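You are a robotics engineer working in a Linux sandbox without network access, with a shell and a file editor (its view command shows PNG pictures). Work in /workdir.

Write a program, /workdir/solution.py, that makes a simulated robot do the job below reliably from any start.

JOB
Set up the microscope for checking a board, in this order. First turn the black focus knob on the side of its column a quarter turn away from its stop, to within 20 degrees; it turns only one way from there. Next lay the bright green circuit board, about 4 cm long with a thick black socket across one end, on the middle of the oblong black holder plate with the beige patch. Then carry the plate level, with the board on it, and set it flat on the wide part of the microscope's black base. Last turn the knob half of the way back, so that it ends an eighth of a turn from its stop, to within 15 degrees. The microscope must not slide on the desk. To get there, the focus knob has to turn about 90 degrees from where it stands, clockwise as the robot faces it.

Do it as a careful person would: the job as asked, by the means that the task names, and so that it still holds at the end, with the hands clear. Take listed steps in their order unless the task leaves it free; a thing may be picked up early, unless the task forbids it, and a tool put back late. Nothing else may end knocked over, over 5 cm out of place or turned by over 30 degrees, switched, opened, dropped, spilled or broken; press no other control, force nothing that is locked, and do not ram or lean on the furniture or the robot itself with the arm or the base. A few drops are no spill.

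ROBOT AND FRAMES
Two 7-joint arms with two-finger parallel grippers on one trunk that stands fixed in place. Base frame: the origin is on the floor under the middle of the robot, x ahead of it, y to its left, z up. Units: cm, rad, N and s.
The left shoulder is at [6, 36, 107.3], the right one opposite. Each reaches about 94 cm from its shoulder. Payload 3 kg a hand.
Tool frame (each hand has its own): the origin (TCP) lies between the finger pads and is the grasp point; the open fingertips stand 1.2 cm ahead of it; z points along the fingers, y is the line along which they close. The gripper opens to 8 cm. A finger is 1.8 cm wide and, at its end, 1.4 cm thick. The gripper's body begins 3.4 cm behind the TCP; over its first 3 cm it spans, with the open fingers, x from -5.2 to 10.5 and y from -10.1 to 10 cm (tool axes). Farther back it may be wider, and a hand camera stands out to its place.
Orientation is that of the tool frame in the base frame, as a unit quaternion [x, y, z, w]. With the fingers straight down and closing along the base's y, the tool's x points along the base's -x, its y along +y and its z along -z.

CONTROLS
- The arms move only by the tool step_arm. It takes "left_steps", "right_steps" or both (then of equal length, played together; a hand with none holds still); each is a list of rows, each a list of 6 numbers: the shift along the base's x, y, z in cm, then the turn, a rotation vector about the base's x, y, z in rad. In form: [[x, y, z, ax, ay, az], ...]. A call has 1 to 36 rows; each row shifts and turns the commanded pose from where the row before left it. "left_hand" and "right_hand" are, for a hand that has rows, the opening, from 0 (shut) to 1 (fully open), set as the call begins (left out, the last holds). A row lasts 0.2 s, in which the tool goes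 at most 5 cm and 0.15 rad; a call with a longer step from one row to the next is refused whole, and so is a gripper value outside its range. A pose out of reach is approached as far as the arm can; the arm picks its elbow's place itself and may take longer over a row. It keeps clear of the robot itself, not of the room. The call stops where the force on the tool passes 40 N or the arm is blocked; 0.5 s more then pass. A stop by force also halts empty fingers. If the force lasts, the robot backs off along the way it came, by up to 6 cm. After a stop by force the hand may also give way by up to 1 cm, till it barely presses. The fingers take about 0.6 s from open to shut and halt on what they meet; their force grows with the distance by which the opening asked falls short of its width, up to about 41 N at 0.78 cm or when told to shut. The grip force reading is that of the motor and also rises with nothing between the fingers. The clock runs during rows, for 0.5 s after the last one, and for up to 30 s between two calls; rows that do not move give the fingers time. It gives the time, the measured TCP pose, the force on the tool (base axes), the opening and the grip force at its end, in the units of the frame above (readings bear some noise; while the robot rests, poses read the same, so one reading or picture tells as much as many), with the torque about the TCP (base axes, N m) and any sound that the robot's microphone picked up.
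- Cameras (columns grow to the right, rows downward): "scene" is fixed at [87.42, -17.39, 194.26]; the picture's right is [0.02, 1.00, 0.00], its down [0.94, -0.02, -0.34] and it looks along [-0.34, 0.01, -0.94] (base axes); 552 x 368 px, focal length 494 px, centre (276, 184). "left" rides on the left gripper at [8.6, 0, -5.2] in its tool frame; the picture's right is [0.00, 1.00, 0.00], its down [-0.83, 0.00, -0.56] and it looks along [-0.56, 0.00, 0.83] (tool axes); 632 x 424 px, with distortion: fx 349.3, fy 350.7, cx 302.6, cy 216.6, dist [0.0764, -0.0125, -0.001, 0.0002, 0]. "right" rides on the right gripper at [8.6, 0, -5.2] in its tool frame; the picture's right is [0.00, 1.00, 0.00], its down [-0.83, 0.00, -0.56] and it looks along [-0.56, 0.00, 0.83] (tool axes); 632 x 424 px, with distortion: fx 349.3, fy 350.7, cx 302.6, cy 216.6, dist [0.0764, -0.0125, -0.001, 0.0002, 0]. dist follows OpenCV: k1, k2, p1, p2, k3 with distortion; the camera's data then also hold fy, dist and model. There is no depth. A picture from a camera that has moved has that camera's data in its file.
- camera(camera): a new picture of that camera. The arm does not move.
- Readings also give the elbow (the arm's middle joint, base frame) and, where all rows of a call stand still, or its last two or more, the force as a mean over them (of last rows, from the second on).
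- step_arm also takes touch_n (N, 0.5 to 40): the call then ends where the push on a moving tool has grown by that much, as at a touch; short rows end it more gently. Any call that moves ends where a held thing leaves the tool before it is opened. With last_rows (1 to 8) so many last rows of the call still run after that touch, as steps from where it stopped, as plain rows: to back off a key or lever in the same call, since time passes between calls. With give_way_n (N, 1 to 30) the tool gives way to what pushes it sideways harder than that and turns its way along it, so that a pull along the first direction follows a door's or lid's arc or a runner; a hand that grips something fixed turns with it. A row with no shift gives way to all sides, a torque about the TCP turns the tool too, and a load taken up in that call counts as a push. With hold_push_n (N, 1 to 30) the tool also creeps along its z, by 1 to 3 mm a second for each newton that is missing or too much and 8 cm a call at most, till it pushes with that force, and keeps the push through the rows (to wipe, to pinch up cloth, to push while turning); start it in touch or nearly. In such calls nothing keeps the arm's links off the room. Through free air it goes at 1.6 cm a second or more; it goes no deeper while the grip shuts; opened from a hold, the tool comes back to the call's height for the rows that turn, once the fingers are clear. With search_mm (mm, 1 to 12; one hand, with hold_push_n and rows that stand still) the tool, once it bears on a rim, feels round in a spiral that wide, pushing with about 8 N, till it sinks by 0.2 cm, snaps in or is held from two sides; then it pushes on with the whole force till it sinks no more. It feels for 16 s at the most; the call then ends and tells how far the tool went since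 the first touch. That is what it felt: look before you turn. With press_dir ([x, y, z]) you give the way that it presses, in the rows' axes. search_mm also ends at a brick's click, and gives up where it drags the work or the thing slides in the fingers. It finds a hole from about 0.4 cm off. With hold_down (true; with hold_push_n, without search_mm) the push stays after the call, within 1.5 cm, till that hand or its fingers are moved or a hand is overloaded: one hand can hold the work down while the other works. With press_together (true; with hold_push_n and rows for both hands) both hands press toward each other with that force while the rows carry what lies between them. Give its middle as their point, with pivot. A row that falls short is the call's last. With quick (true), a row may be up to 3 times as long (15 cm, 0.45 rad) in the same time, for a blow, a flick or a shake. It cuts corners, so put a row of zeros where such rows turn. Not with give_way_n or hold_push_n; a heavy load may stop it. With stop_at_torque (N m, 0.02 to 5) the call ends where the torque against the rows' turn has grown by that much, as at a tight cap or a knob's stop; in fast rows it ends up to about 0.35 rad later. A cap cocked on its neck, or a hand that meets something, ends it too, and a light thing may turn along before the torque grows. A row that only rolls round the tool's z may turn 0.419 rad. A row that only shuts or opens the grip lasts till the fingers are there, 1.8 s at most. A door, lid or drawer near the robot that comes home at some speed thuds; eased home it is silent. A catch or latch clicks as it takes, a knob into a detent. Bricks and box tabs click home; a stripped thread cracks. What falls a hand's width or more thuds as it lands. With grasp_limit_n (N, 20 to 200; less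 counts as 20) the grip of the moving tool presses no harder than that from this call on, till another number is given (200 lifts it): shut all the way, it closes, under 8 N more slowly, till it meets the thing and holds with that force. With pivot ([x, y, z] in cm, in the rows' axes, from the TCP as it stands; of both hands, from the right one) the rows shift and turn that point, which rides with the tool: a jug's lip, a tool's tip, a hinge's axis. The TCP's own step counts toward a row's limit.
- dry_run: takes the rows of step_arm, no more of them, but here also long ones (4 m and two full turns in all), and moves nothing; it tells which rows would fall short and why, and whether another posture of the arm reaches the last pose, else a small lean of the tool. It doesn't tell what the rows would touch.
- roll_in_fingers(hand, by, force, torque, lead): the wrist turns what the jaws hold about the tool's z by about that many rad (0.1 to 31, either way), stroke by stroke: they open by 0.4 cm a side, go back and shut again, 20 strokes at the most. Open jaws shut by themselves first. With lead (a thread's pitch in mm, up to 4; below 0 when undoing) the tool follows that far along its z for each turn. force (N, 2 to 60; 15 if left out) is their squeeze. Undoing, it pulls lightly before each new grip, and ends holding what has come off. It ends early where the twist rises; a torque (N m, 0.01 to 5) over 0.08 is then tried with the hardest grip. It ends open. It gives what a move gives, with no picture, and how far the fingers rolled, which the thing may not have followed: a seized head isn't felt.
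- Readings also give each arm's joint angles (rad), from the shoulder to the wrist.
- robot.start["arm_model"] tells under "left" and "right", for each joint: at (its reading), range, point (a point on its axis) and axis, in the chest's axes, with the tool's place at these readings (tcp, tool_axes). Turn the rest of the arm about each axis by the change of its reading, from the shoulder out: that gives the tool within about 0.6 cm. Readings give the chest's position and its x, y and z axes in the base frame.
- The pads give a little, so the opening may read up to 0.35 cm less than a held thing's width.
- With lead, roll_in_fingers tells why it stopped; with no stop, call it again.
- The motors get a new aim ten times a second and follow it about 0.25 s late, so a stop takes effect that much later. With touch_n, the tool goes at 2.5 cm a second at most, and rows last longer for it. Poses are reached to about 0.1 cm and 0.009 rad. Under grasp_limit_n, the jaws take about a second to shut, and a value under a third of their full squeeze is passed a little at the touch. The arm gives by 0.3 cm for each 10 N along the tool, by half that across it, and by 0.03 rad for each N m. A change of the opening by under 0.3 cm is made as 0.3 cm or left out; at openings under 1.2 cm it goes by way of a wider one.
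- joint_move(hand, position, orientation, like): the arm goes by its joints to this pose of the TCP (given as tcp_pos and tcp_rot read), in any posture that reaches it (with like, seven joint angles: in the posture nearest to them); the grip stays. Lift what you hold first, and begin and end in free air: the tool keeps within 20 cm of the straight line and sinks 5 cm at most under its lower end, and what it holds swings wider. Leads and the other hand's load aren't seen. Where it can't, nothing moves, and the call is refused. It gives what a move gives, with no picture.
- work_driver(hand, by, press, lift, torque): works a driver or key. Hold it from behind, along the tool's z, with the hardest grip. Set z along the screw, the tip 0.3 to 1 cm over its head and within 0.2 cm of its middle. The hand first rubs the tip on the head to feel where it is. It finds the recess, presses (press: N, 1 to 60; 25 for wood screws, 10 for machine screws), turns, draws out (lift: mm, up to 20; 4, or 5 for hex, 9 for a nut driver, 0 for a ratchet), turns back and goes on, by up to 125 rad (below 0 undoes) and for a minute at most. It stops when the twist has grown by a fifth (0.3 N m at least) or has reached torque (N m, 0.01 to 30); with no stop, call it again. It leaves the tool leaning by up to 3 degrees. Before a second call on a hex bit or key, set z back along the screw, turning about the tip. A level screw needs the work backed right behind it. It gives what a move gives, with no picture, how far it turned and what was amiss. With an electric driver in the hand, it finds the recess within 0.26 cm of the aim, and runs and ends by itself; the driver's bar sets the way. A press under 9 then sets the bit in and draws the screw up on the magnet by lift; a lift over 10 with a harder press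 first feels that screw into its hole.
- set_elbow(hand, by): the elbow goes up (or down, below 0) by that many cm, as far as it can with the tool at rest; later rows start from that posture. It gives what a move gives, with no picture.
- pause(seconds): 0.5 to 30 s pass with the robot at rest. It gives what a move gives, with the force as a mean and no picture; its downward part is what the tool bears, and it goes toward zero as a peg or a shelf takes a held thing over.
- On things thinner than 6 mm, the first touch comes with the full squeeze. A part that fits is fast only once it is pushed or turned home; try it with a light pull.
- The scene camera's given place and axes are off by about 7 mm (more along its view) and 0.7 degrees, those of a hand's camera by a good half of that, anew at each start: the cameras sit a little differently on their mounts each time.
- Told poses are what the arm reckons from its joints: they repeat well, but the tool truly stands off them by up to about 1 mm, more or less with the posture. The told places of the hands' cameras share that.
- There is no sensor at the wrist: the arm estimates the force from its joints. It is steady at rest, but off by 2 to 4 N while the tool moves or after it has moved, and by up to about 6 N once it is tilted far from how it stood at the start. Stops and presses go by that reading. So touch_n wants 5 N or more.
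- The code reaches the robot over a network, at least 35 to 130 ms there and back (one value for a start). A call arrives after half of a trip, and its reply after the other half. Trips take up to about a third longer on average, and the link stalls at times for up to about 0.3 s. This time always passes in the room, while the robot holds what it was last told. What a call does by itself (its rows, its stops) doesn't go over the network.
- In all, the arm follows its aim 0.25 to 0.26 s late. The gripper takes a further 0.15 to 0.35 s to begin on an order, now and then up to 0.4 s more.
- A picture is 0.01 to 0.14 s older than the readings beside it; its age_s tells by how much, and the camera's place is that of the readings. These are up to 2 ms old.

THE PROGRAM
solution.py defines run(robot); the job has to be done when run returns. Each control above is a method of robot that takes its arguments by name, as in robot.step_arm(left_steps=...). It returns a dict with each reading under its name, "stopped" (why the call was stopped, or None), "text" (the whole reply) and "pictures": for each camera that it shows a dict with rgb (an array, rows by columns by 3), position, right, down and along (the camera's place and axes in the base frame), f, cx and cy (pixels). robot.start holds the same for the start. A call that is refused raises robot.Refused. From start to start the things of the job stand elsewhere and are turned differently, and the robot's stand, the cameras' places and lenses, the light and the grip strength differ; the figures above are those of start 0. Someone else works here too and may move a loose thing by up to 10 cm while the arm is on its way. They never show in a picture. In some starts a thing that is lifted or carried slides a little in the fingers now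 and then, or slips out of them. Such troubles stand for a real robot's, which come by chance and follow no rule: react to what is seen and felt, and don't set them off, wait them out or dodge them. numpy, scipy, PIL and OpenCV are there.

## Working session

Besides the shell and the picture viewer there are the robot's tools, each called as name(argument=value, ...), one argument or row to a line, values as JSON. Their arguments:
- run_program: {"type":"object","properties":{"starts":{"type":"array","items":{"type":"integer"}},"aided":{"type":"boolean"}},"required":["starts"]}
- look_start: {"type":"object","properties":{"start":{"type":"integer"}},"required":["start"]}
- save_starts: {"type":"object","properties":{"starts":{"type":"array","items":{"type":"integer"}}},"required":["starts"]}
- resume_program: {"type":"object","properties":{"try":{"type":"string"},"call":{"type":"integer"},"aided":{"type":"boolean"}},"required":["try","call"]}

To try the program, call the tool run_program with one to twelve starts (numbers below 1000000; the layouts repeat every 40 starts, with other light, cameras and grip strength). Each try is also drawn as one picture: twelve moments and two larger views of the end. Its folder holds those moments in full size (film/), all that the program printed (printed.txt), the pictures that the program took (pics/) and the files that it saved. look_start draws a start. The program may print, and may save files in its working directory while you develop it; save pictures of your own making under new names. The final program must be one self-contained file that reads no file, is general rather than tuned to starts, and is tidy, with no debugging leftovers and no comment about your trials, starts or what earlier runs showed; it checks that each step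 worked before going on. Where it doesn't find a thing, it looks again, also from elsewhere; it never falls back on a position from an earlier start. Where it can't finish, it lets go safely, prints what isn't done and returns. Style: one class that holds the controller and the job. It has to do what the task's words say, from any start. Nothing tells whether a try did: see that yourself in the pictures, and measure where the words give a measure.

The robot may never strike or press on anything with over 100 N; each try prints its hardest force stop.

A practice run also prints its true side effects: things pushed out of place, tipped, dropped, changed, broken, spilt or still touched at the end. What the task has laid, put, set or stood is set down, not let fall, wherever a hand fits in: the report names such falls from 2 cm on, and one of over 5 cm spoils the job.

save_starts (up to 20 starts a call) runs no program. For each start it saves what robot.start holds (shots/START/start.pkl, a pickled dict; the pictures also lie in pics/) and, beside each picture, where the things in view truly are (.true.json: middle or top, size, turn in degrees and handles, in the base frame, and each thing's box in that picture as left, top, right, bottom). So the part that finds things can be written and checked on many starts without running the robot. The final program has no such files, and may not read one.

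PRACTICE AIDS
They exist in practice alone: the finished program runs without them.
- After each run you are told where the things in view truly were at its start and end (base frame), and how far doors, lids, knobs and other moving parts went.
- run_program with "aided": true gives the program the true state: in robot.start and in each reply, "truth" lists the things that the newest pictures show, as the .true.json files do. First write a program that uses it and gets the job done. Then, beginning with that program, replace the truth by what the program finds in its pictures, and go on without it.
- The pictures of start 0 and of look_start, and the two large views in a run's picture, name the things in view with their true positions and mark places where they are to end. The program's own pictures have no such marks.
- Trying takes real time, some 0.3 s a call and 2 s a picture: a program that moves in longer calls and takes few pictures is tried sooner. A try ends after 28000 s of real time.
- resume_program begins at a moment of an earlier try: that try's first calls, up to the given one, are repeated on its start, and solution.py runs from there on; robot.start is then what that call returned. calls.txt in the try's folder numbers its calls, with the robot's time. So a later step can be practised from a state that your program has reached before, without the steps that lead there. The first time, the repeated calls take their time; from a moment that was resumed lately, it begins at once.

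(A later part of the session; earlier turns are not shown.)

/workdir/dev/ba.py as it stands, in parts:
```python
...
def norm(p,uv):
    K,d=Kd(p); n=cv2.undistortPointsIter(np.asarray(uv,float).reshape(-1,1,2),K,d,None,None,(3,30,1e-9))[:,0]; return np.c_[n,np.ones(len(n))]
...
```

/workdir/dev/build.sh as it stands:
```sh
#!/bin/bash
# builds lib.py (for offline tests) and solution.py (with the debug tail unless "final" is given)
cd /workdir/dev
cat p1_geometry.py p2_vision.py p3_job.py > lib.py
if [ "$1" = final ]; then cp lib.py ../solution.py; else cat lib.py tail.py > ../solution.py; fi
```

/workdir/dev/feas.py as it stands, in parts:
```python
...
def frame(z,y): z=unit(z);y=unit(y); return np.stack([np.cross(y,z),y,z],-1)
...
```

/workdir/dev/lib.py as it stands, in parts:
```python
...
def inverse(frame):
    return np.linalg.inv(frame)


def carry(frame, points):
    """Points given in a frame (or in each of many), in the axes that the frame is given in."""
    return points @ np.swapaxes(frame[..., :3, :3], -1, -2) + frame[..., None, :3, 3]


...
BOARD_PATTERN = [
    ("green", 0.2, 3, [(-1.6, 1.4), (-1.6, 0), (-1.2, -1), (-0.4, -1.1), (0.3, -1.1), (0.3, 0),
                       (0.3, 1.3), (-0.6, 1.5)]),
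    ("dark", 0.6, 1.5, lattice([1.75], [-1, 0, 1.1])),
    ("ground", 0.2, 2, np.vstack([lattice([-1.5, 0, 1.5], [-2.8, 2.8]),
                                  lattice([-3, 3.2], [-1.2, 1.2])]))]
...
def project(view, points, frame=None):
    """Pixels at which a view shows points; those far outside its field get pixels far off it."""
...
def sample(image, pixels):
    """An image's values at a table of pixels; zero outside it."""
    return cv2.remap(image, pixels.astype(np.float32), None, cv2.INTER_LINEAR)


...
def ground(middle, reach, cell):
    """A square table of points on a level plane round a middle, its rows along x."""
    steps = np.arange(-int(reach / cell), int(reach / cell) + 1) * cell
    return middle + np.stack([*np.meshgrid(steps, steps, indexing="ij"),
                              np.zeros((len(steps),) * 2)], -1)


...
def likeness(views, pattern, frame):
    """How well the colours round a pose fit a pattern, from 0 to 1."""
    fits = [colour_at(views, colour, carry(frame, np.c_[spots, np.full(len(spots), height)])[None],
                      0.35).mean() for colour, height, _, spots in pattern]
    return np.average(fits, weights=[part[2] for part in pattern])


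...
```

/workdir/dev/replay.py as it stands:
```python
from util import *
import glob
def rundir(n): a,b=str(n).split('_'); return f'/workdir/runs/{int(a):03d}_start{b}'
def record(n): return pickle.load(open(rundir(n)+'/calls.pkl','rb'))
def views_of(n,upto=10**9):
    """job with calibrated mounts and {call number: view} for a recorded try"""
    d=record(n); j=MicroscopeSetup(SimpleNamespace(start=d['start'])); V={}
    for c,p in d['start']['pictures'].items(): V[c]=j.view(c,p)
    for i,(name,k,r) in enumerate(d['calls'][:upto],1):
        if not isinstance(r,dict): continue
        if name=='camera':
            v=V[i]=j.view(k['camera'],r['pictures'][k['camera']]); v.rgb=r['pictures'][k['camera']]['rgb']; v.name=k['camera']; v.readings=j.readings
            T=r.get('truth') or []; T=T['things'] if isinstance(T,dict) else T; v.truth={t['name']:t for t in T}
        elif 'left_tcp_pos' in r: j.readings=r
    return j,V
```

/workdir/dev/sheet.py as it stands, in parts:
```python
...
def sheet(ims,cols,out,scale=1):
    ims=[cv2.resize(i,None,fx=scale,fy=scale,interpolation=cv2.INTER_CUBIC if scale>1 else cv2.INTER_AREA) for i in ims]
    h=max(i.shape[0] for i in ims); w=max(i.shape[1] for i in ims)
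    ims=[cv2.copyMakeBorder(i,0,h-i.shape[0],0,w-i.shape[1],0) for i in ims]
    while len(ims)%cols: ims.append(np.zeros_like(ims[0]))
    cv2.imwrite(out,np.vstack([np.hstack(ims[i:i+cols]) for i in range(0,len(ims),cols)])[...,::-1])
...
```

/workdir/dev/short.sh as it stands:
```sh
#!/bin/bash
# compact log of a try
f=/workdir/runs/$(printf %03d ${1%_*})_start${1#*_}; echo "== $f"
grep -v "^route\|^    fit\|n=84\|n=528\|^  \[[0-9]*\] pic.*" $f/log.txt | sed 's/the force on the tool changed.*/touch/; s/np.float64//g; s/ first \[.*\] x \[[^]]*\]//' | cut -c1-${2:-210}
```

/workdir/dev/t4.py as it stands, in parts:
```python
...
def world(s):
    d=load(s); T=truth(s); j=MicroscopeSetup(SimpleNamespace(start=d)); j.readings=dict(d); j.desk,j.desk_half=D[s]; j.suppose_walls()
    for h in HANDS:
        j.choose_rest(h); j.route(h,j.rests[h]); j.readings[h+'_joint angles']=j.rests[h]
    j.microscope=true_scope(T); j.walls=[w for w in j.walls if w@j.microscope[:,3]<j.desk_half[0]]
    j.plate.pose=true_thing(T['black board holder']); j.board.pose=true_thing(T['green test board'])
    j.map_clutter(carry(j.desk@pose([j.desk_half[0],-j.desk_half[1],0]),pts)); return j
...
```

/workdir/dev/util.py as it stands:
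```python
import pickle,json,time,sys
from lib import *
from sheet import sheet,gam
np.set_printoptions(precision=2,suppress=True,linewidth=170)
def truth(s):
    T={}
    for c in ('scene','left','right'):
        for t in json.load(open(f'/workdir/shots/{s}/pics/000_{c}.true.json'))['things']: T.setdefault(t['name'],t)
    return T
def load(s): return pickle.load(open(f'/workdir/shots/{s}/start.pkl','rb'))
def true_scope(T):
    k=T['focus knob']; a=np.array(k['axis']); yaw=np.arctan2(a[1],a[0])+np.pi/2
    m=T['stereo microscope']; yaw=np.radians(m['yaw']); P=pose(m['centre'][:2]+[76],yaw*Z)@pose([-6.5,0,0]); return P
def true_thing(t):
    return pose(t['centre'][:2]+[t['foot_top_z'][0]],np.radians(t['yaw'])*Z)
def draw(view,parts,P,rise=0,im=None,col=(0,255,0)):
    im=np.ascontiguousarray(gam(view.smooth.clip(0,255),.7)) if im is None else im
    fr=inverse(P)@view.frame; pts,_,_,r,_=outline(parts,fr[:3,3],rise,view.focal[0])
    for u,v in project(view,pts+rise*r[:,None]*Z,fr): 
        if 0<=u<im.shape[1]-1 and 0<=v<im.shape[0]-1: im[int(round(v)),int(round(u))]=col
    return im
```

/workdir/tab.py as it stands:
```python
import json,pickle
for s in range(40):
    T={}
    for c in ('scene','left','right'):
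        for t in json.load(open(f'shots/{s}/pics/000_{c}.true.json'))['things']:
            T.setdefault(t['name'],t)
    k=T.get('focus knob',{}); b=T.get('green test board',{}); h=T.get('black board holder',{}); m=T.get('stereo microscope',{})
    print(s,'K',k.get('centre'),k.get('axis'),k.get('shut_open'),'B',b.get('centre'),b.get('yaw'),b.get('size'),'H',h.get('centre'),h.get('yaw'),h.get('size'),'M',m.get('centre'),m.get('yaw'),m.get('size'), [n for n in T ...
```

```bash
cd /workdir && python tab.py 2>/dev/null | head -45; cat dev/t3.py; ls runs; cat dev/sheet.py
```

```text
0 K [68.6, -49.6, 96.0] [1.0, -0.05, 0.0] [0.0, 300.0] B [76.5, 21.2, 76.3] 62.0 [4.3, 3.8, 0.7] H [56.2, -6.5, 76.5] 77.0 [15.0, 7.2, 1.0] M [64.8, -42.9, 92.6] 87.0 [19.0, 28.5, 33.3] []
1 K [80.9, -17.4, 96.0] [0.0, 1.0, 0.0] [0.0, 300.0] B [68.8, 26.4, 76.3] -159.0 [4.3, 3.8, 0.7] H [66.4, 14.9, 76.5] 149.0 [15.0, 7.2, 1.0] M [74.4, -21.6, 92.6] 180.0 [19.0, 28.5, 33.3] []
2 K [91.6, -15.9, 96.0] [-0.6, 0.8, 0.0] [0.0, 300.0] B [44.6, 14.6, 76.3] 109.0 [4.3, 3.8, 0.7] H [77.4, -1.3, 76.5] -146.0 [15.0, 7.2, 1.0] M [88.9, -23.1, 92.6] -143.0 [19.0, 28.5, 33.3] []
3 K [73.6, -16.1, 96.0] [0.22, 0.98, 0.0] [0.0, 300.0] B [60.5, 23.8, 76.3] 177.0 [4.3, 3.8, 0.7] H [71.7, 15.3, 76.5] 130.0 [15.0, 7.2, 1.0] M [66.4, -18.7, 92.6] 167.0 [19.0, 28.5, 33.3] []
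4 K [57.1, 42.3, 96.0] [-0.64, 0.76, 0.0] [0.0, 300.0] B [16.6, 64.5, 76.3] 74.0 [4.3, 3.8, 0.7] H [30.5, 57.6, 76.5] 161.0 [15.0, 7.2, 1.0] M [54.7, 35.0, 92.6] -140.0 [19.0, 28.5, 33.3] []
5 K [59.7, -24.6, 96.0] [0.01, -1.0, 0.0] [0.0, 300.0] B [59.7, 46.3, 76.3] -48.0 [4.3, 3.8, 0.7] H [69.1, 12.1, 76.5] -52.0 [15.0, 7.2, 1.0] M [66.1, -20.4, 92.6] 1.0 [19.0, 28.5, 33.3] []
6 K [55.9, -17.4, 96.0] [0.0, 1.0, 0.0] [0.0, 300.0] B [35.4, 23.3, 76.3] -156.0 [4.3, 3.8, 0.7] H [42.8, 0.8, 76.5] 179.0 [15.0, 7.2, 1.0] M [49.4, -21.6, 92.6] 180.0 [19.0, 28.5, 33.3] []
7 K [54.1, 31.8, 96.0] [0.92, -0.4, 0.0] [0.0, 300.0] B [26.5, 73.5, 76.3] -57.0 [4.3, 3.8, 0.7] H [37.8, 61.5, 76.5] 78.0 [15.0, 7.2, 1.0] M [52.9, 39.4, 92.6] 67.0 [19.0, 28.5, 33.3] []
8 K [58.5, 34.4, 96.0] [0.82, -0.57, 0.0] [0.0, 300.0] B [37.5, 75.7, 76.3] 2.0 [4.3, 3.8, 0.7] H [38.0, 59.2, 76.5] 70.0 [15.0, 7.2, 1.0] M [58.8, 42.0, 92.6] 55.0 [19.0, 28.5, 33.3] []
9 K [65.0, -24.1, 96.0] [-0.25, -0.97, 0.0] [0.0, 300.0] B [73.3, 40.0, 76.3] 67.0 [4.3, 3.8, 0.7] H [68.6, 17.1, 76.5] 101.0 [15.0, 7.2, 1.0] M [72.3, -21.7, 92.6] -15.0 [19.0, 28.5, 33.3] []
10 K [80.9, -12.4, 96.0] [0.0, 1.0, 0.0] [0.0, 300.0] B [79.9, 14.7, 76.3] -122.0 [4.3, 3.8, 0.7] H [67.3, 11.7, 76.5] 131.0 [15.0, 7.2, 1.0] M [74.4, -16.5, 92.6] -180.0 [19.0, 28.5, 33.3] []
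11 K [42.6, -23.4, 96.0] [0.02, -1.0, 0.0] [0.0, 300.0] B [44.1, 20.4, 76.3] -115.0 [4.3, 3.8, 0.7] H [46.8, 29.0, 76.5] 175.0 [15.0, 7.2, 1.0] M [49.0, -19.1, 92.6] 1.0 [19.0, 28.5, 33.3] []
12 K [76.2, -11.6, 96.0] [0.07, 1.0, 0.0] [0.0, 300.0] B [72.4, 22.5, 76.3] 39.0 [4.3, 3.8, 0.7] H [79.1, 10.2, 76.5] 84.0 [15.0, 7.2, 1.0] M [69.4, -15.2, 92.6] 176.0 [19.0, 28.5, 33.3] []
13 K [94.3, -8.1, 96.0] [-0.71, 0.71, 0.0] [0.0, 300.0] B [47.3, 9.5, 76.3] 70.0 [4.3, 3.8, 0.7] H [62.3, 16.6, 76.5] -58.0 [15.0, 7.2, 1.0] M [92.6, -15.6, 92.6] -135.0 [19.0, 28.5, 33.3] ['alcohol pump dish']
14 K [80.9, -12.4, 96.0] [0.0, 1.0, 0.0] [0.0, 300.0] B [76.3, 33.1, 76.3] 117.0 [4.3, 3.8, 0.7] H [74.8, 12.2, 76.5] 44.0 [15.0, 7.2, 1.0] M [74.4, -16.6, 92.6] 180.0 [19.0, 28.5, 33.3] []
15 K [73.0, -15.1, 96.0] [-0.32, 0.95, 0.0] [0.0, 300.0] B [77.1, 34.5, 76.3] -74.0 [4.3, 3.8, 0.7] H [66.0, 8.0, 76.5] -101.0 [15.0, 7.2, 1.0] M [68.1, -21.1, 92.6] -161.0 [19.0, 28.5, 33.3] []
16 K [80.9, -12.4, 96.0] [0.0, 1.0, 0.0] [0.0, 300.0] B [71.2, 42.5, 76.3] 46.0 [4.3, 3.8, 0.7] H [65.9, 23.3, 76.5] -99.0 [15.0, 7.2, 1.0] M [74.4, -16.6, 92.6] 180.0 [19.0, 28.5, 33.3] []
17 K [82.3, -3.5, 96.0] [-0.14, 0.99, 0.0] [0.0, 300.0] B [77.3, 14.6, 76.3] 19.0 [4.3, 3.8, 0.7] H [69.0, 17.8, 76.5] 89.0 [15.0, 7.2, 1.0] M [76.4, -8.5, 92.6] -172.0 [19.0, 28.5, 33.3] []
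18 K [80.9, -17.4, 96.0] [0.0, 1.0, 0.0] [0.0, 300.0] B [71.5, 21.5, 76.3] 92.0 [4.3, 3.8, 0.7] H [64.8, 4.2, 76.5] -147.0 [15.0, 7.2, 1.0] M [74.4, -21.5, 92.6] -180.0 [19.0, 28.5, 33.3] []
19 K [90.5, 4.6, 96.0] [-0.8, 0.6, 0.0] [0.0, 300.0] B [62.7, 25.5, 76.3] 82.0 [4.3, 3.8, 0.7] H [69.8, 20.0, 76.5] -128.0 [15.0, 7.2, 1.0] M [89.9, -3.1, 92.6] -127.0 [19.0, 28.5, 33.3] []
20 K [60.4, 41.8, 96.0] [-0.62, 0.79, 0.0] [0.0, 300.0] B [31.2, 55.5, 76.3] -28.0 [4.3, 3.8, 0.7] H [43.6, 56.4, 76.5] 43.0 [15.0, 7.2, 1.0] M [57.9, 34.5, 92.6] -142.0 [19.0, 28.5, 33.3] []
21 K [70.9, -22.4, 96.0] [0.0, 1.0, 0.0] [0.0, 300.0] B [50.9, 22.2, 76.3] 136.0 [4.3, 3.8, 0.7] H [57.5, 6.4, 76.5] 36.0 [15.0, 7.2, 1.0] M [64.4, -26.5, 92.6] -180.0 [19.0, 28.5, 33.3] []
22 K [73.1, -18.8, 96.5] [-0.95, 0.33, 0.0] [0.0, 300.0] B [65.3, 24.3, 76.3] 174.0 [4.3, 3.8, 0.7] H [69.7, 10.2, 76.5] -33.0 [15.0, 7.2, 1.0] M [74.9, -26.2, 92.9] -109.0 [19.0, 28.5, 33.3] []
23 K [94.3, -8.1, 96.0] [-0.71, 0.71, 0.0] [0.0, 300.0] B [52.0, 12.9, 76.3] 154.0 [4.3, 3.8, 0.7] H [58.5, 1.8, 76.5] -24.0 [15.0, 7.2, 1.0] M [92.6, -15.6, 92.6] -135.0 [19.0, 28.5, 33.3] []
24 K [74.0, -19.9, 96.0] [0.1, 0.99, 0.0] [0.0, 300.0] B [72.5, 41.0, 76.3] 73.0 [4.3, 3.8, 0.7] H [65.8, 0.8, 76.5] 150.0 [15.0, 7.2, 1.0] M [67.1, -23.3, 92.6] 174.0 [19.0, 28.5, 33.3] []
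25 K [70.0, -17.2, 96.0] [0.31, 0.95, 0.0] [0.0, 300.0] B [62.6, 42.2, 76.3] -103.0 [4.3, 3.8, 0.7] H [56.1, 16.7, 76.5] -95.0 [15.0, 7.2, 1.0] M [62.5, -19.1, 92.6] 162.0 [19.0, 28.5, 33.3] []
26 K [47.1, -30.4, 96.0] [-0.2, -0.98, 0.0] [0.0, 300.0] B [49.7, 41.3, 76.3] -176.0 [4.3, 3.8, 0.7] H [50.8, 9.2, 76.5] 148.0 [15.0, 7.2, 1.0] M [54.3, -27.7, 92.6] -12.0 [19.0, 28.5, 33.3] ['alcohol pump dish']
27 K [68.8, -10.5, 96.0] [-0.16, 0.99, 0.0] [0.0, 300.0] B [55.8, 26.0, 76.3] -146.0 [4.3, 3.8, 0.7] H [58.2, 13.4, 76.5] -166.0 [15.0, 7.2, 1.0] M [63.0, -15.6, 92.6] -171.0 [19.0, 28.5, 33.3] []
28 K [60.9, -22.4, 96.0] [0.0, 1.0, 0.0] [0.0, 300.0] B [57.3, 24.0, 76.3] 156.0 [4.3, 3.8, 0.7] H [55.3, 11.4, 76.5] -60.0 [15.0, 7.2, 1.0] M [54.4, -26.6, 92.6] 180.0 [19.0, 28.5, 33.3] []
29 K [94.3, -15.2, 96.0] [-0.71, 0.71, 0.0] [0.0, 300.0] B [51.3, 19.9, 76.3] -166.0 [4.3, 3.8, 0.7] H [64.2, 2.7, 76.5] 28.0 [15.0, 7.2, 1.0] M [92.6, -22.7, 92.6] -135.0 [19.0, 28.5, 33.3] ['alcohol pump dish']
30 K [80.9, -12.4, 96.0] [0.0, 1.0, 0.0] [0.0, 300.0] B [63.4, 16.5, 76.3] 156.0 [4.3, 3.8, 0.7] H [73.5, 6.7, 76.5] 6.0 [15.0, 7.2, 1.0] M [74.4, -16.5, 92.6] -180.0 [19.0, 28.5, 33.3] []
31 K [69.6, 44.9, 96.0] [-0.71, 0.71, 0.0] [0.0, 300.0] B [33.0, 64.7, 76.3] -108.0 [4.3, 3.8, 0.7] H [41.4, 50.1, 76.5] 49.0 [15.0, 7.2, 1.0] M [67.9, 37.4, 92.6] -135.0 [19.0, 28.5, 33.3] []
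32 K [72.7, -19.4, 96.0] [-0.27, 0.96, 0.0] [0.0, 300.0] B [67.8, 31.5, 76.3] -171.0 [4.3, 3.8, 0.7] H [75.3, 7.3, 76.5] -127.0 [15.0, 7.2, 1.0] M [67.6, -25.1, 92.6] -164.0 [19.0, 28.5, 33.3] []
33 K [69.4, -27.5, 96.0] [-0.15, 0.99, 0.0] [0.0, 300.0] B [64.3, 38.2, 76.3] 146.0 [4.3, 3.8, 0.7] H [68.9, 18.3, 76.5] 173.0 [15.0, 7.2, 1.0] M [63.6, -32.6, 92.6] -171.0 [19.0, 28.5, 33.3] []
34 K [46.1, -21.5, 96.0] [-0.16, 0.99, 0.0] [0.0, 300.0] B [45.8, 35.2, 76.3] 180.0 [4.3, 3.8, 0.7] H [40.6, 10.6, 76.5] -93.0 [15.0, 7.2, 1.0] M [40.4, -26.6, 92.6] -171.0 [19.0, 28.5, 33.3] []
35 K [82.6, -10.8, 96.0] [-0.04, 1.0, 0.0] [0.0, 300.0] B [73.6, 38.4, 76.3] -107.0 [4.3, 3.8, 0.7] H [70.8, 14.4, 76.5] 94.0 [15.0, 7.2, 1.0] M [76.3, -15.2, 92.6] -178.0 [19.0, 28.5, 33.3] []
36 K [83.3, -17.0, 96.0] [0.05, 1.0, 0.0] [0.0, 300.0] B [72.2, 46.1, 76.3] 47.0 [4.3, 3.8, 0.7] H [73.6, 10.4, 76.5] -48.0 [15.0, 7.2, 1.0] M [76.6, -20.8, 92.6] 177.0 [19.0, 28.5, 33.3] []
37 K [77.4, -13.7, 96.0] [0.02, 1.0, 0.0] [0.0, 300.0] B [62.5, 42.5, 76.3] -91.0 [4.3, 3.8, 0.7] H [63.8, 26.2, 76.5] 177.0 [15.0, 7.2, 1.0] M [70.8, -17.7, 92.6] 179.0 [19.0, 28.5, 33.3] []
38 K [65.9, -17.4, 96.0] [0.0, 1.0, 0.0] [0.0, 300.0] B [46.1, 2.5, 76.3] 89.0 [4.3, 3.8, 0.7] H [53.9, 16.8, 76.5] -5.0 [15.0, 7.2, 1.0] M [59.4, -21.5, 92.6] -180.0 [19.0, 28.5, 33.3] []
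39 K [75.9, -17.4, 96.0] [0.0, 1.0, 0.0] [0.0, 300.0] B [73.0, 22.4, 76.3] 84.0 [4.3, 3.8, 0.7] H [56.2, 12.2, 76.5] 79.0 [15.0, 7.2, 1.0] M [69.4, -21.5, 92.6] -180.0 [19.0, 28.5, 33.3] []
from replay import *
j,V=views_of(sys.argv[1],30); ks=[k for k in V if isinstance(k,int)][:6]; pairs=[(V[a],V[b]) for a,b in zip(ks[::2],ks[1::2])]
j.desk,j.desk_half=fit_desk([V[c] for c in('scene','left','right')],76); j.find_microscope([p[0] for p in pairs])
ims=[p[0].rgb[::-1,::-1] for p in pairs]; P=[stereo_points(*map(j.without_microscope,p)) for p in pairs]
def top(pts):
    c=np.rint((pts-j.desk[:3,3]+[50,80,0])*[3,3,1]).astype(int); ok=(c[:,:2]>=0).all(1)&(c[:,:2]<[330,480]).all(1)&(pts[:,2]>70); H=np.full((330,480),-3.); np.maximum.at(H,tuple(c[ok,:2].T),pts[ok,2]-76)
    return cv2.applyColorMap((np.clip((H+3)/15,0,1)*255).astype(np.uint8),cv2.COLORMAP_TURBO)[::-1,::-1,::-1]
ims+=[top(p) for p in P]
pts=np.vstack(P); corner=j.desk[:3,3]-[80,80,0]; j.map_clutter(pts); D=j.clutter
H=(D<0).sum(2)[30:140]; ims.append(cv2.resize(cv2.applyColorMap((np.clip((H+3)/15,0,1)*255).astype(np.uint8),cv2.COLORMAP_TURBO)[::-1,::-1,::-1],None,fx=3,fy=3,interpolation=0))
sheet([np.ascontiguousarray(i) for i in ims],3,'/workdir/pics/v.png')
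002_start1
004_start28
005_start28
006_start28
007_start28
008_start28
009_start28
010_start0
010_start13
010_start14
010_start22
010_start4
010_start5
import pickle,sys,cv2,numpy as np
def sheet(ims,cols,out,scale=1):
    ims=[cv2.resize(i,None,fx=scale,fy=scale,interpolation=cv2.INTER_CUBIC if scale>1 else cv2.INTER_AREA) for i in ims]
    h=max(i.shape[0] for i in ims); w=max(i.shape[1] for i in ims)
    ims=[cv2.copyMakeBorder(i,0,h-i.shape[0],0,w-i.shape[1],0) for i in ims]
    while len(ims)%cols: ims.append(np.zeros_like(ims[0]))
    cv2.imwrite(out,np.vstack([np.hstack(ims[i:i+cols]) for i in range(0,len(ims),cols)])[...,::-1])
def gam(im,g=0.6): return (255*(im/255.)**g).astype(np.uint8)
if __name__=='__main__':
    d=pickle.load(open(sys.argv[1]+'/data.pkl','rb')); idx=eval(sys.argv[2])
    ims=[]
    for i in idx:
        im=np.ascontiguousarray(gam(d['pics'][i]['rgb'],0.7)[::-1,::-1]); cv2.putText(im,str(i),(5,25),0,0.9,(255,255,0),2); ims.append(im)
    sheet(ims,int(sys.argv[3]) if len(sys.argv)>3 else 2,'/workdir/pics/v.png',float(sys.argv[4]) if len(sys.argv)>4 else 1)
```

```bash
cd /workdir/dev && ./short.sh 10_5 200; cat ../runs/010_start4/log.txt | grep -n "REFUSED" | head
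```

```text
== /workdir/runs/010_start5
find_microscope [27] t=35 cpu=2.6 True (59.43,-20.62,75.83|0.8 t0.3)
locate [27] t=35 cpu=0.3 holder plate True (68.93,11.89,75.88|-51.9 t0.5)
locate [27] t=35 cpu=0.4 circuit board False None
survey [27] t=35 cpu=7.3 desk (84.00,5.50,76.00|-90.0 t0.0) [66.5 26. ] walls [array([ 0.,  1., -0., 61.])] rests [(0.0), (0.0)] mounts [array([ 0.04, -0.01, -0.34]), array([ 0.23, -0.18, -0.11])]
stroke [41] t=69 cpu=1.9 knob 89.5 scope (59.48,-20.35,75.85|0.6 t0.3)
locate [69] t=106 cpu=0.6 circuit board False None
locate [94] t=138 cpu=0.5 circuit board True (59.73,46.09,75.83|-47.5 t0.1)
plan [94] t=138 cpu=0.3 n=96 left cost 3.13 q [-0.18  0.33  0.02  2.2  -0.01  0.61 -0.98] width 3.12 route (59.73,46.09,78.83|-47.5 t0.0) (69.09,12.02,78.83|-51.9 t0.0) (69.09,12.02,76.68|-51.9 t0.5)
locate [101] t=148 cpu=0.1 circuit board True (59.66,46.29,75.79|-47.5 t0.2)
locate [104] t=151 cpu=0.1 circuit board True (63.68,41.54,75.82|-53.6 t0.4)
take [105] t=152 cpu=0.3 circuit board False width 4.9
plan [105] t=152 cpu=0.4 n=96 left cost 1.13 q [-0.12  0.41  0.06  2.07 -0.05  0.67 -0.97] width 3.12 route (63.68,41.54,78.83|-53.6 t0.0) (69.09,12.02,78.83|-51.9 t0.0) (69.09,12.02,76.68|-51.9 t0.5)
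locate [110] t=157 cpu=0.1 circuit board True (63.69,41.53,75.79|-54.0 t0.3)
locate [113] t=159 cpu=0.1 circuit board True (63.74,41.52,75.80|-54.1 t0.6)
  [115] stopped step_arm {'touch_n': 6} stopped in row 14 (left hand): touch
touch_down [115] t=165 cpu=0.0 0.98 of 1.70 tcp [64.8  40.22 77.25]
take [117] t=168 cpu=0.3 circuit board True width 3.09
locate [120] t=174 cpu=0.1 holder plate True (69.09,12.09,75.96|-51.8 t0.6)
  [123] stopped step_arm {'touch_n': 6} stopped in row 11 (left hand): touch
touch_down [123] t=179 cpu=0.0 0.66 of 1.60 tcp [70.51 10.91 78.2 ]
locate [128] t=186 cpu=0.2 holder plate True (69.12,12.04,75.96|-51.8 t0.4)
locate [128] t=186 cpu=0.1 circuit board True (69.21,12.23,76.69|-52.2 t0.4)
plan [128] t=186 cpu=0.2 n=216 left cost 7.77 q [-0.46  0.49  0.69  2.29  0.    0.15 -0.79] width 7.15 route (69.12,12.04,78.75|-51.8 t0.0) (69.53,6.70,78.75|-70.6 t0.0) (69.95,1.37,78.75|-89.4 t0.0) 
locate [134] t=193 cpu=0.1 holder plate True (68.89,12.24,76.00|-52.0 t0.3)
locate [137] t=196 cpu=0.2 holder plate True (68.81,12.34,76.02|-51.9 t0.3)
  [139] stopped step_arm {'touch_n': 6} stopped in row 15 (left hand): touch
touch_down [139] t=201 cpu=0.0 1.02 of 1.60 tcp [65.22 16.92 77.51]
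take [141] t=204 cpu=0.4 holder plate True width 7.17
  [148] stopped step_arm {'touch_n': 6} stopped in row 10 (left hand): touch
touch_down [148] t=222 cpu=0.0 0.55 of 1.60 tcp [ 70.17 -12.85  79.24]
locate [153] t=229 cpu=0.1 holder plate False (70.21,-18.65,77.45|-89.6 t0.0)
locate [153] t=229 cpu=0.1 circuit board True (70.44,-19.52,78.10|-90.0 t1.4)
locate [164] t=245 cpu=0.1 holder plate True (70.55,-19.25,77.55|-90.0 t0.5)
stroke [178] t=269 cpu=1.0 knob 45.5 scope (59.47,-20.28,75.88|0.6 t0.2)
71:REFUSED joint_move it found no way there; nothing moved
73:REFUSED joint_move it found no way there; nothing moved
75:REFUSED joint_move it found no way there; nothing moved
77:REFUSED joint_move it found no way there; nothing moved
```

```bash
cd /workdir/dev && ./build.sh && grep -n -B6 -A3 "REFUSED" ../runs/010_start4/log.txt | cut -c1-330 | head -24; grep -A12 "\[148\] stopped" ../runs/010_start5/log.txt | cut -c1-260; grep -A6 "\[164\] pic" ../runs/010_start5/log.txt | cut -c1-260
```

```text
65-    fit n=2 (30.47,57.48,76.87|71.1 t0.0) -> (30.49,57.36,76.85|70.4 t0.1) rise 0.00->0.000 share 0.60 like 0.82
66-    fit n=2 (29.47,56.23,76.95|-112.5 t0.0) -> (29.85,56.30,76.89|-110.4 t0.2) rise 0.00->0.000 share 0.32 like 0.82
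67-    fit n=2 (25.73,60.71,76.95|67.5 t0.0) -> (26.02,60.87,76.94|68.8 t0.0) rise 0.00->0.000 share 0.21 like 0.32
68-locate [64] t=98 cpu=0.1 circuit board True (30.49,57.36,76.85|70.4 t0.1)
69-plan [64] t=98 cpu=0.5 n=216 left cost 8.32 q [-0.16 -1.21 -1.7   2.96 -1.24  0.88 -0.88] first [20.99 61.04 86.61] z [ 0.41 -0.16 -0.9 ] x [-0.85  0.28 -0.44] width 7.15 route (30.56,57.54,79.03|161.1 t0.0) (39.87,58.77,79.03|145.5 t0.0) (37.86,48.69,79.03|129.8 t0.0) (50.67,33.33,79.03|129.8 t0.0) (50.67,33.33,77.68|129.8 t
70-route [64] t=98 cpu=0.0 left 3 segments
71:REFUSED joint_move it found no way there; nothing moved
72-route [67] t=102 cpu=0.0 left 1 segments
73:REFUSED joint_move it found no way there; nothing moved
74-route [68] t=102 cpu=0.0 left 1 segments
75:REFUSED joint_move it found no way there; nothing moved
76-route [69] t=102 cpu=0.0 left 1 segments
77:REFUSED joint_move it found no way there; nothing moved
  [148] stopped step_arm {'touch_n': 6} stopped in row 10 (left hand): the force on the tool changed by as much as was asked; the commanded pose now l
touch_down [148] t=222 cpu=0.0 0.55 of 1.60 tcp [ 70.17 -12.85  79.24]
  [153] pic left truth: [('focus k', [59.7, -24.6, 97.5], 89.0, None), ('green t', [70.5, -19.0, 78.8], -89.0, 1), ('black b', [70.3, -19.0, 78.1], -89.0, 0)]
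    fit n=3 (70.21,-18.65,77.45|-89.6 t0.0) -> (70.20,-19.24,77.47|-89.2 t0.2) rise 0.00->0.000 share 0.27 like 0.62
    fit n=3 (70.21,-20.15,77.45|-90.0 t0.0) -> (70.19,-19.37,77.44|-89.2 t0.2) rise 0.00->0.000 share 0.26 like 0.62
    fit n=3 (71.21,-26.65,77.45|97.5 t0.0) -> (71.34,-25.96,77.40|95.3 t0.0) rise 0.00->0.000 share 0.25 like 0.51
locate [153] t=229 cpu=0.1 holder plate False (70.21,-18.65,77.45|-89.6 t0.0)
    fit n=2 (70.46,-18.98,78.13|-89.8 t0.2) -> (70.44,-19.52,78.10|-90.0 t1.4) rise 0.00->0.000 share 0.68 like 0.83
    fit n=2 (71.20,-17.76,78.25|90.0 t0.0) -> (70.64,-17.56,78.25|93.9 t0.1) rise 0.00->0.000 share 0.40 like 0.84
    fit n=2 (68.97,-24.18,78.25|-75.0 t0.0) -> (69.23,-24.83,78.30|-72.8 t0.1) rise 0.00->0.000 share 0.31 like 0.53
    fit n=2 (61.98,-20.79,77.45|-15.0 t0.0) -> (61.35,-22.27,77.54|-19.4 t0.2) rise 0.00->0.000 share 0.04 like 0.51
locate [153] t=229 cpu=0.1 circuit board True (70.44,-19.52,78.10|-90.0 t1.4)
plan [153] t=229 cpu=0.0 n=84 right cost 5.82 q [-0.42  0.94  0.65  1.13 -0.2   1.38 -2.  ] first [ 78.41 -32.74  94.08] z [-0.18  0.31 -0.93] x [ 0.48 -0.8  -0.36]
  [164] pic right truth: [('focus k', [59.7, -24.6, 97.5], 89.0, None), ('green t', [70.5, -19.0, 78.8], -89.0, 1), ('black b', [70.3, -19.0, 78.1], -89.0, 0)]
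    fit n=3 (70.21,-18.65,77.45|-89.6 t0.0) -> (70.51,-19.19,77.52|-90.1 t0.5) rise 0.00->0.000 share 0.39 like 0.64
    fit n=3 (89.15,-0.87,75.83|-90.0 t0.0) -> (89.15,-0.22,75.86|-83.9 t0.1) rise 0.00->0.000 share 0.16 like 0.64
    fit n=3 (71.21,-19.15,77.45|-90.0 t0.0) -> (70.55,-19.25,77.55|-90.0 t0.5) rise 0.00->0.000 share 0.41 like 0.64
    fit n=3 (56.52,-29.15,75.83|-97.5 t0.0) -> (56.67,-29.49,75.81|-97.6 t0.2) rise 0.00->0.000 share 0.08 like 0.61
locate [164] t=245 cpu=0.1 holder plate True (70.55,-19.25,77.55|-90.0 t0.5)
plan [164] t=245 cpu=0.3 n=528 right cost 2.74 q [-0.2   0.64 -0.    1.61  0.92  1.9  -1.34] first [ 61.96 -29.31  98.63] z [-0.44  0.86 -0.25] x [-0.75 -0.51 -0.43] deg -44 standoff 5 lean -30
```

```bash
cd /workdir/dev && cat > t5.py <<'E'
from replay import *
j,V=views_of('10_5',110); T=truth(5); B=true_thing(T['green test board'])
ims=[]
for k,v in V.items():
    u=project(v,B[:3,3][None])[0]
    if 20<u[0]<v.smooth.shape[1]-20 and 20<u[1]<v.smooth.shape[0]-20:
        d=np.linalg.norm(v.frame[:3,3]-B[:3,3]); pts=ground(B[:3,3]+0.2*Z,5,0.05); px=project(v,pts)
        im=sample(v.smooth,px).astype(np.uint8); g=(sample(v.colours['green'],px)*255).astype(np.uint8); gr=(sample(v.colours['ground'],px)*255).astype(np.uint8); dk=(sample(v.colours['dark'],px)*255).astype(np.uint8)
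        cv2.putText(im,f'{k} {d:.0f}',(3,15),0,0.5,(0,0,255),1); ims.append(np.vstack([im,np.dstack([gr,g,dk])]))
        spots=lambda n: sample(v.smooth,project(v,carry(B,np.c_[BOARD_PATTERN[n][3],np.full(len(BOARD_PATTERN[n][3]),BOARD_PATTERN[n][1])])[None]))[0]
        print(k,d.round(),np.median(spots(0),0),np.median(spots(1),0),np.median(spots(2),0),likeness([v],BOARD_PATTERN,B).round(2))
sheet(ims,7,'/workdir/pics/v.png')
E
python t5.py
```

```text
scene 127.0 [187.85 137.94  91.19] [146.93 145.35  96.94] [198.52 136.54  89.23] 0.29
left 61.0 [115.71 156.35  94.59] [73.06 72.79 70.65] [244.56 155.62 101.88] 0.78
8 53.0 [133.73 169.33 124.73] [75.94 75.69 75.2 ] [247.44 171.13 131.65] 0.68
11 52.0 [123.13 163.51 115.83] [63.55 64.34 63.62] [233.07 152.37 106.94] 0.77
50 54.0 [133.   171.37 124.24] [78.26 76.27 75.49] [253.22 177.3  144.43] 0.66
53 53.0 [132.6  175.03 124.62] [73.04 73.7  73.74] [250.06 167.13 127.27] 0.73
75 54.0 [104.81 155.01  84.47] [67.81 68.25 70.09] [246.14 154.27 101.19] 0.79
78 51.0 [101.66 148.47  86.62] [66.53 67.91 69.78] [234.94 147.88  95.32] 0.83
101 18.0 [ 60.61 121.9   57.24] [34.35 36.79 38.43] [184.46 105.52  62.54] 0.85
104 12.0 [205.75 121.49  75.1 ] [179.44 107.1   72.14] [181.65 104.56  68.93] 0.32
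```

View /workdir/pics/v.png

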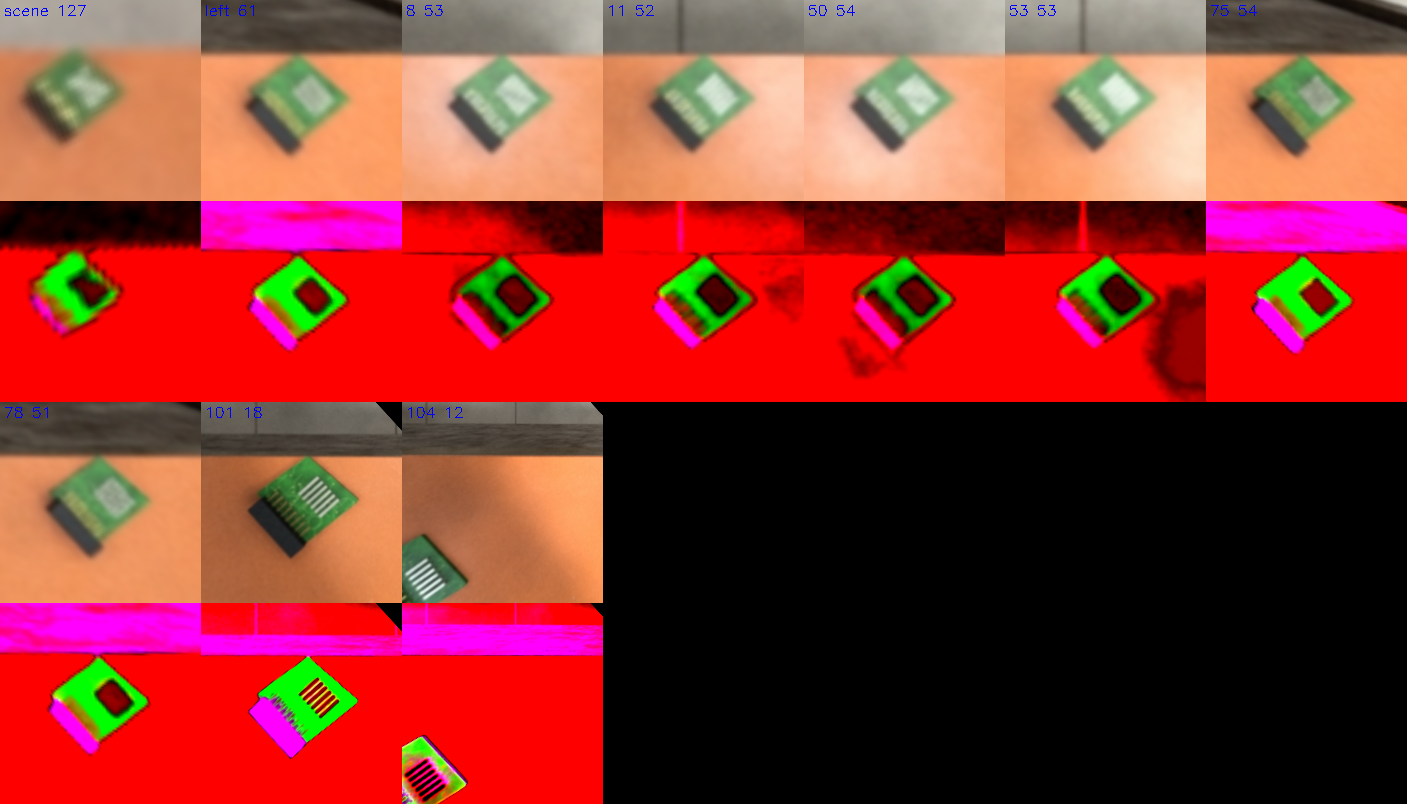

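```bash
cd /workdir/dev && python t3.py 10_0 && python - <<'E'
from util import *
print([(n,t.get('size')) for n,t in truth(0).items()])
E
```

```text
[('focus knob', None), ('green test board', [4.3, 3.8, 0.7]), ('board holder', [12.0, 5.6]), ('black board holder', [15.0, 7.2, 1.0]), ('stereo microscope', [19.0, 28.5, 33.3]), ('microscope light key', None), ('microscope head', None)]
```

View /workdir/pics/v.png

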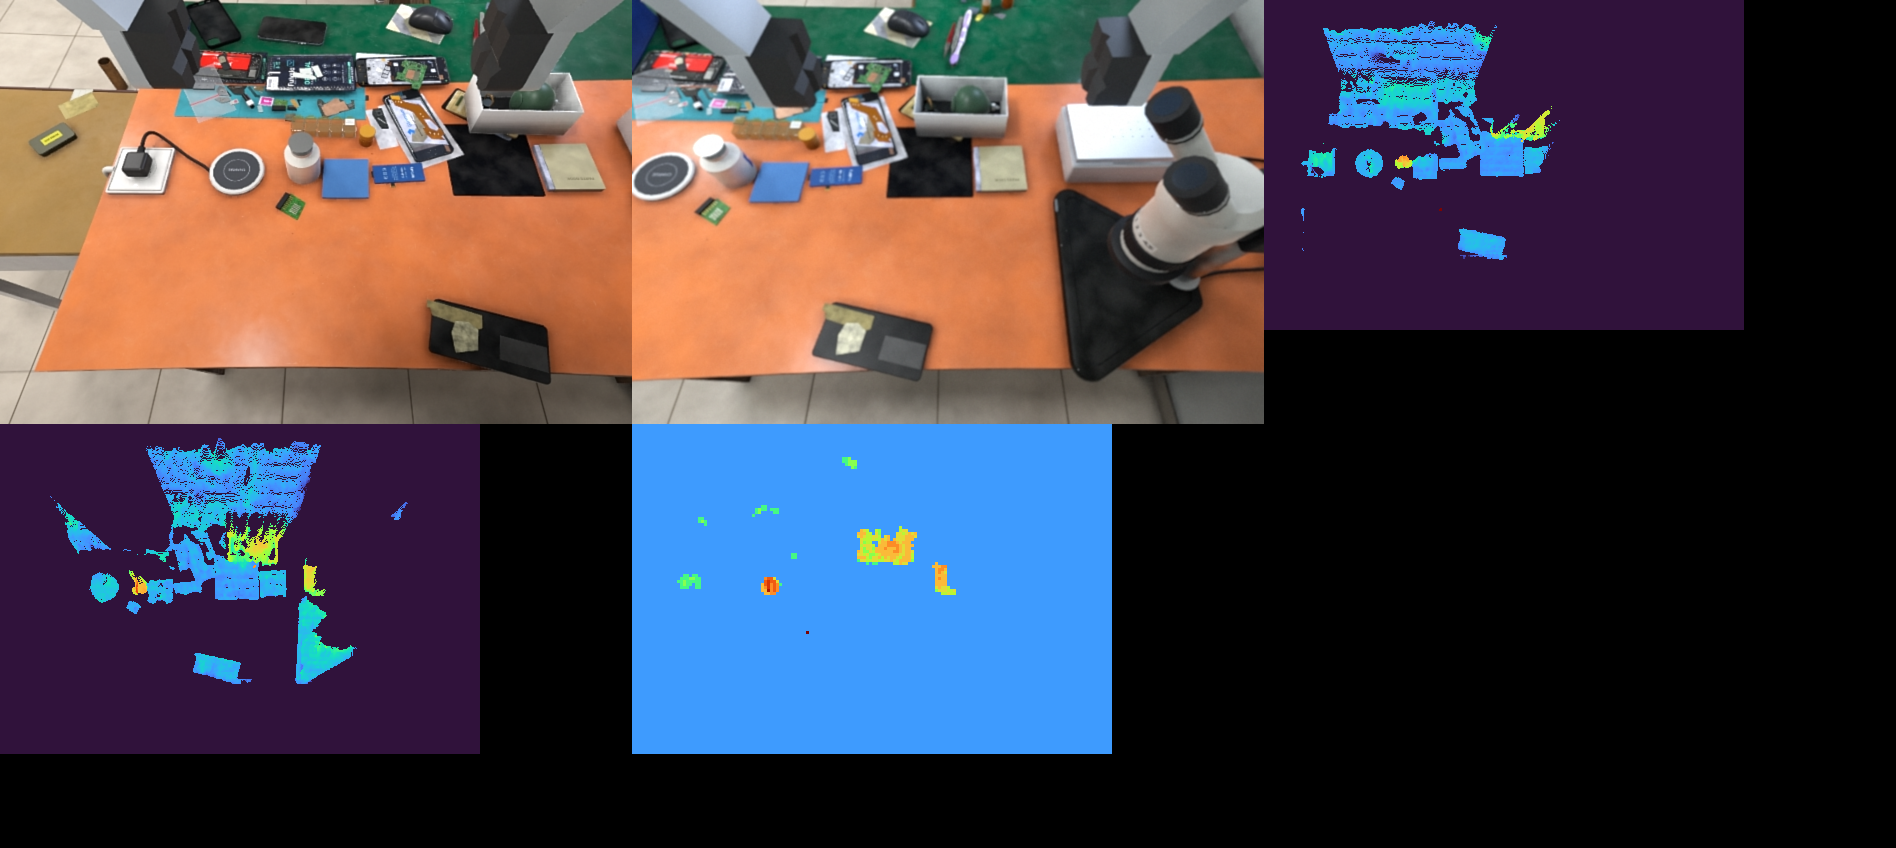

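```bash
cd /workdir/dev && cat > t6.py <<'E'
from replay import *
ims=[]
for run in sys.argv[1].split():
    j,V=views_of(run)
    for k,v in V.items():
        if not isinstance(k,int) or 'black board holder' not in v.truth: continue
        t=v.truth['black board holder']; P=true_thing(t); P[2,3]=t['centre'][2]-0.5
        d=np.linalg.norm(v.frame[:3,3]-P[:3,3]); u=project(v,P[:3,3][None])[0]
        if d>26 or not(0<u[0]<632 and 0<u[1]<424): continue
        xs,ys=np.meshgrid(np.arange(-9,9.5,1/26),np.arange(4.6,-4.6,-1/26)); pts=carry(P,np.stack([xs,ys,xs*0+0.8],-1)); px=project(v,pts)
        im=gam((sample(v.rgb.astype(np.float32),px)*(0.4+0.6*sample(v.open,px))[...,None]).clip(0,255),.55)
        for part in j.plate.parts:
            c=part.corners[:,:2]; h=cv2.convexHull(np.rint(np.c_[(c[:,0]+9)*26,(4.6-c[:,1])*26]).astype(np.int32)); cv2.polylines(im,[h],True,(255,0,0),1)
        e=(inverse(P)@v.frame)[:3,3]; cv2.putText(im,f'{run} {k} eye {e.round()}',(3,12),0,0.45,(0,255,0),1); ims.append(im)
sheet(ims[:16],4,'/workdir/pics/v.png'); print(len(ims))
E
python t6.py "10_5 10_14"
```

```text
12
```

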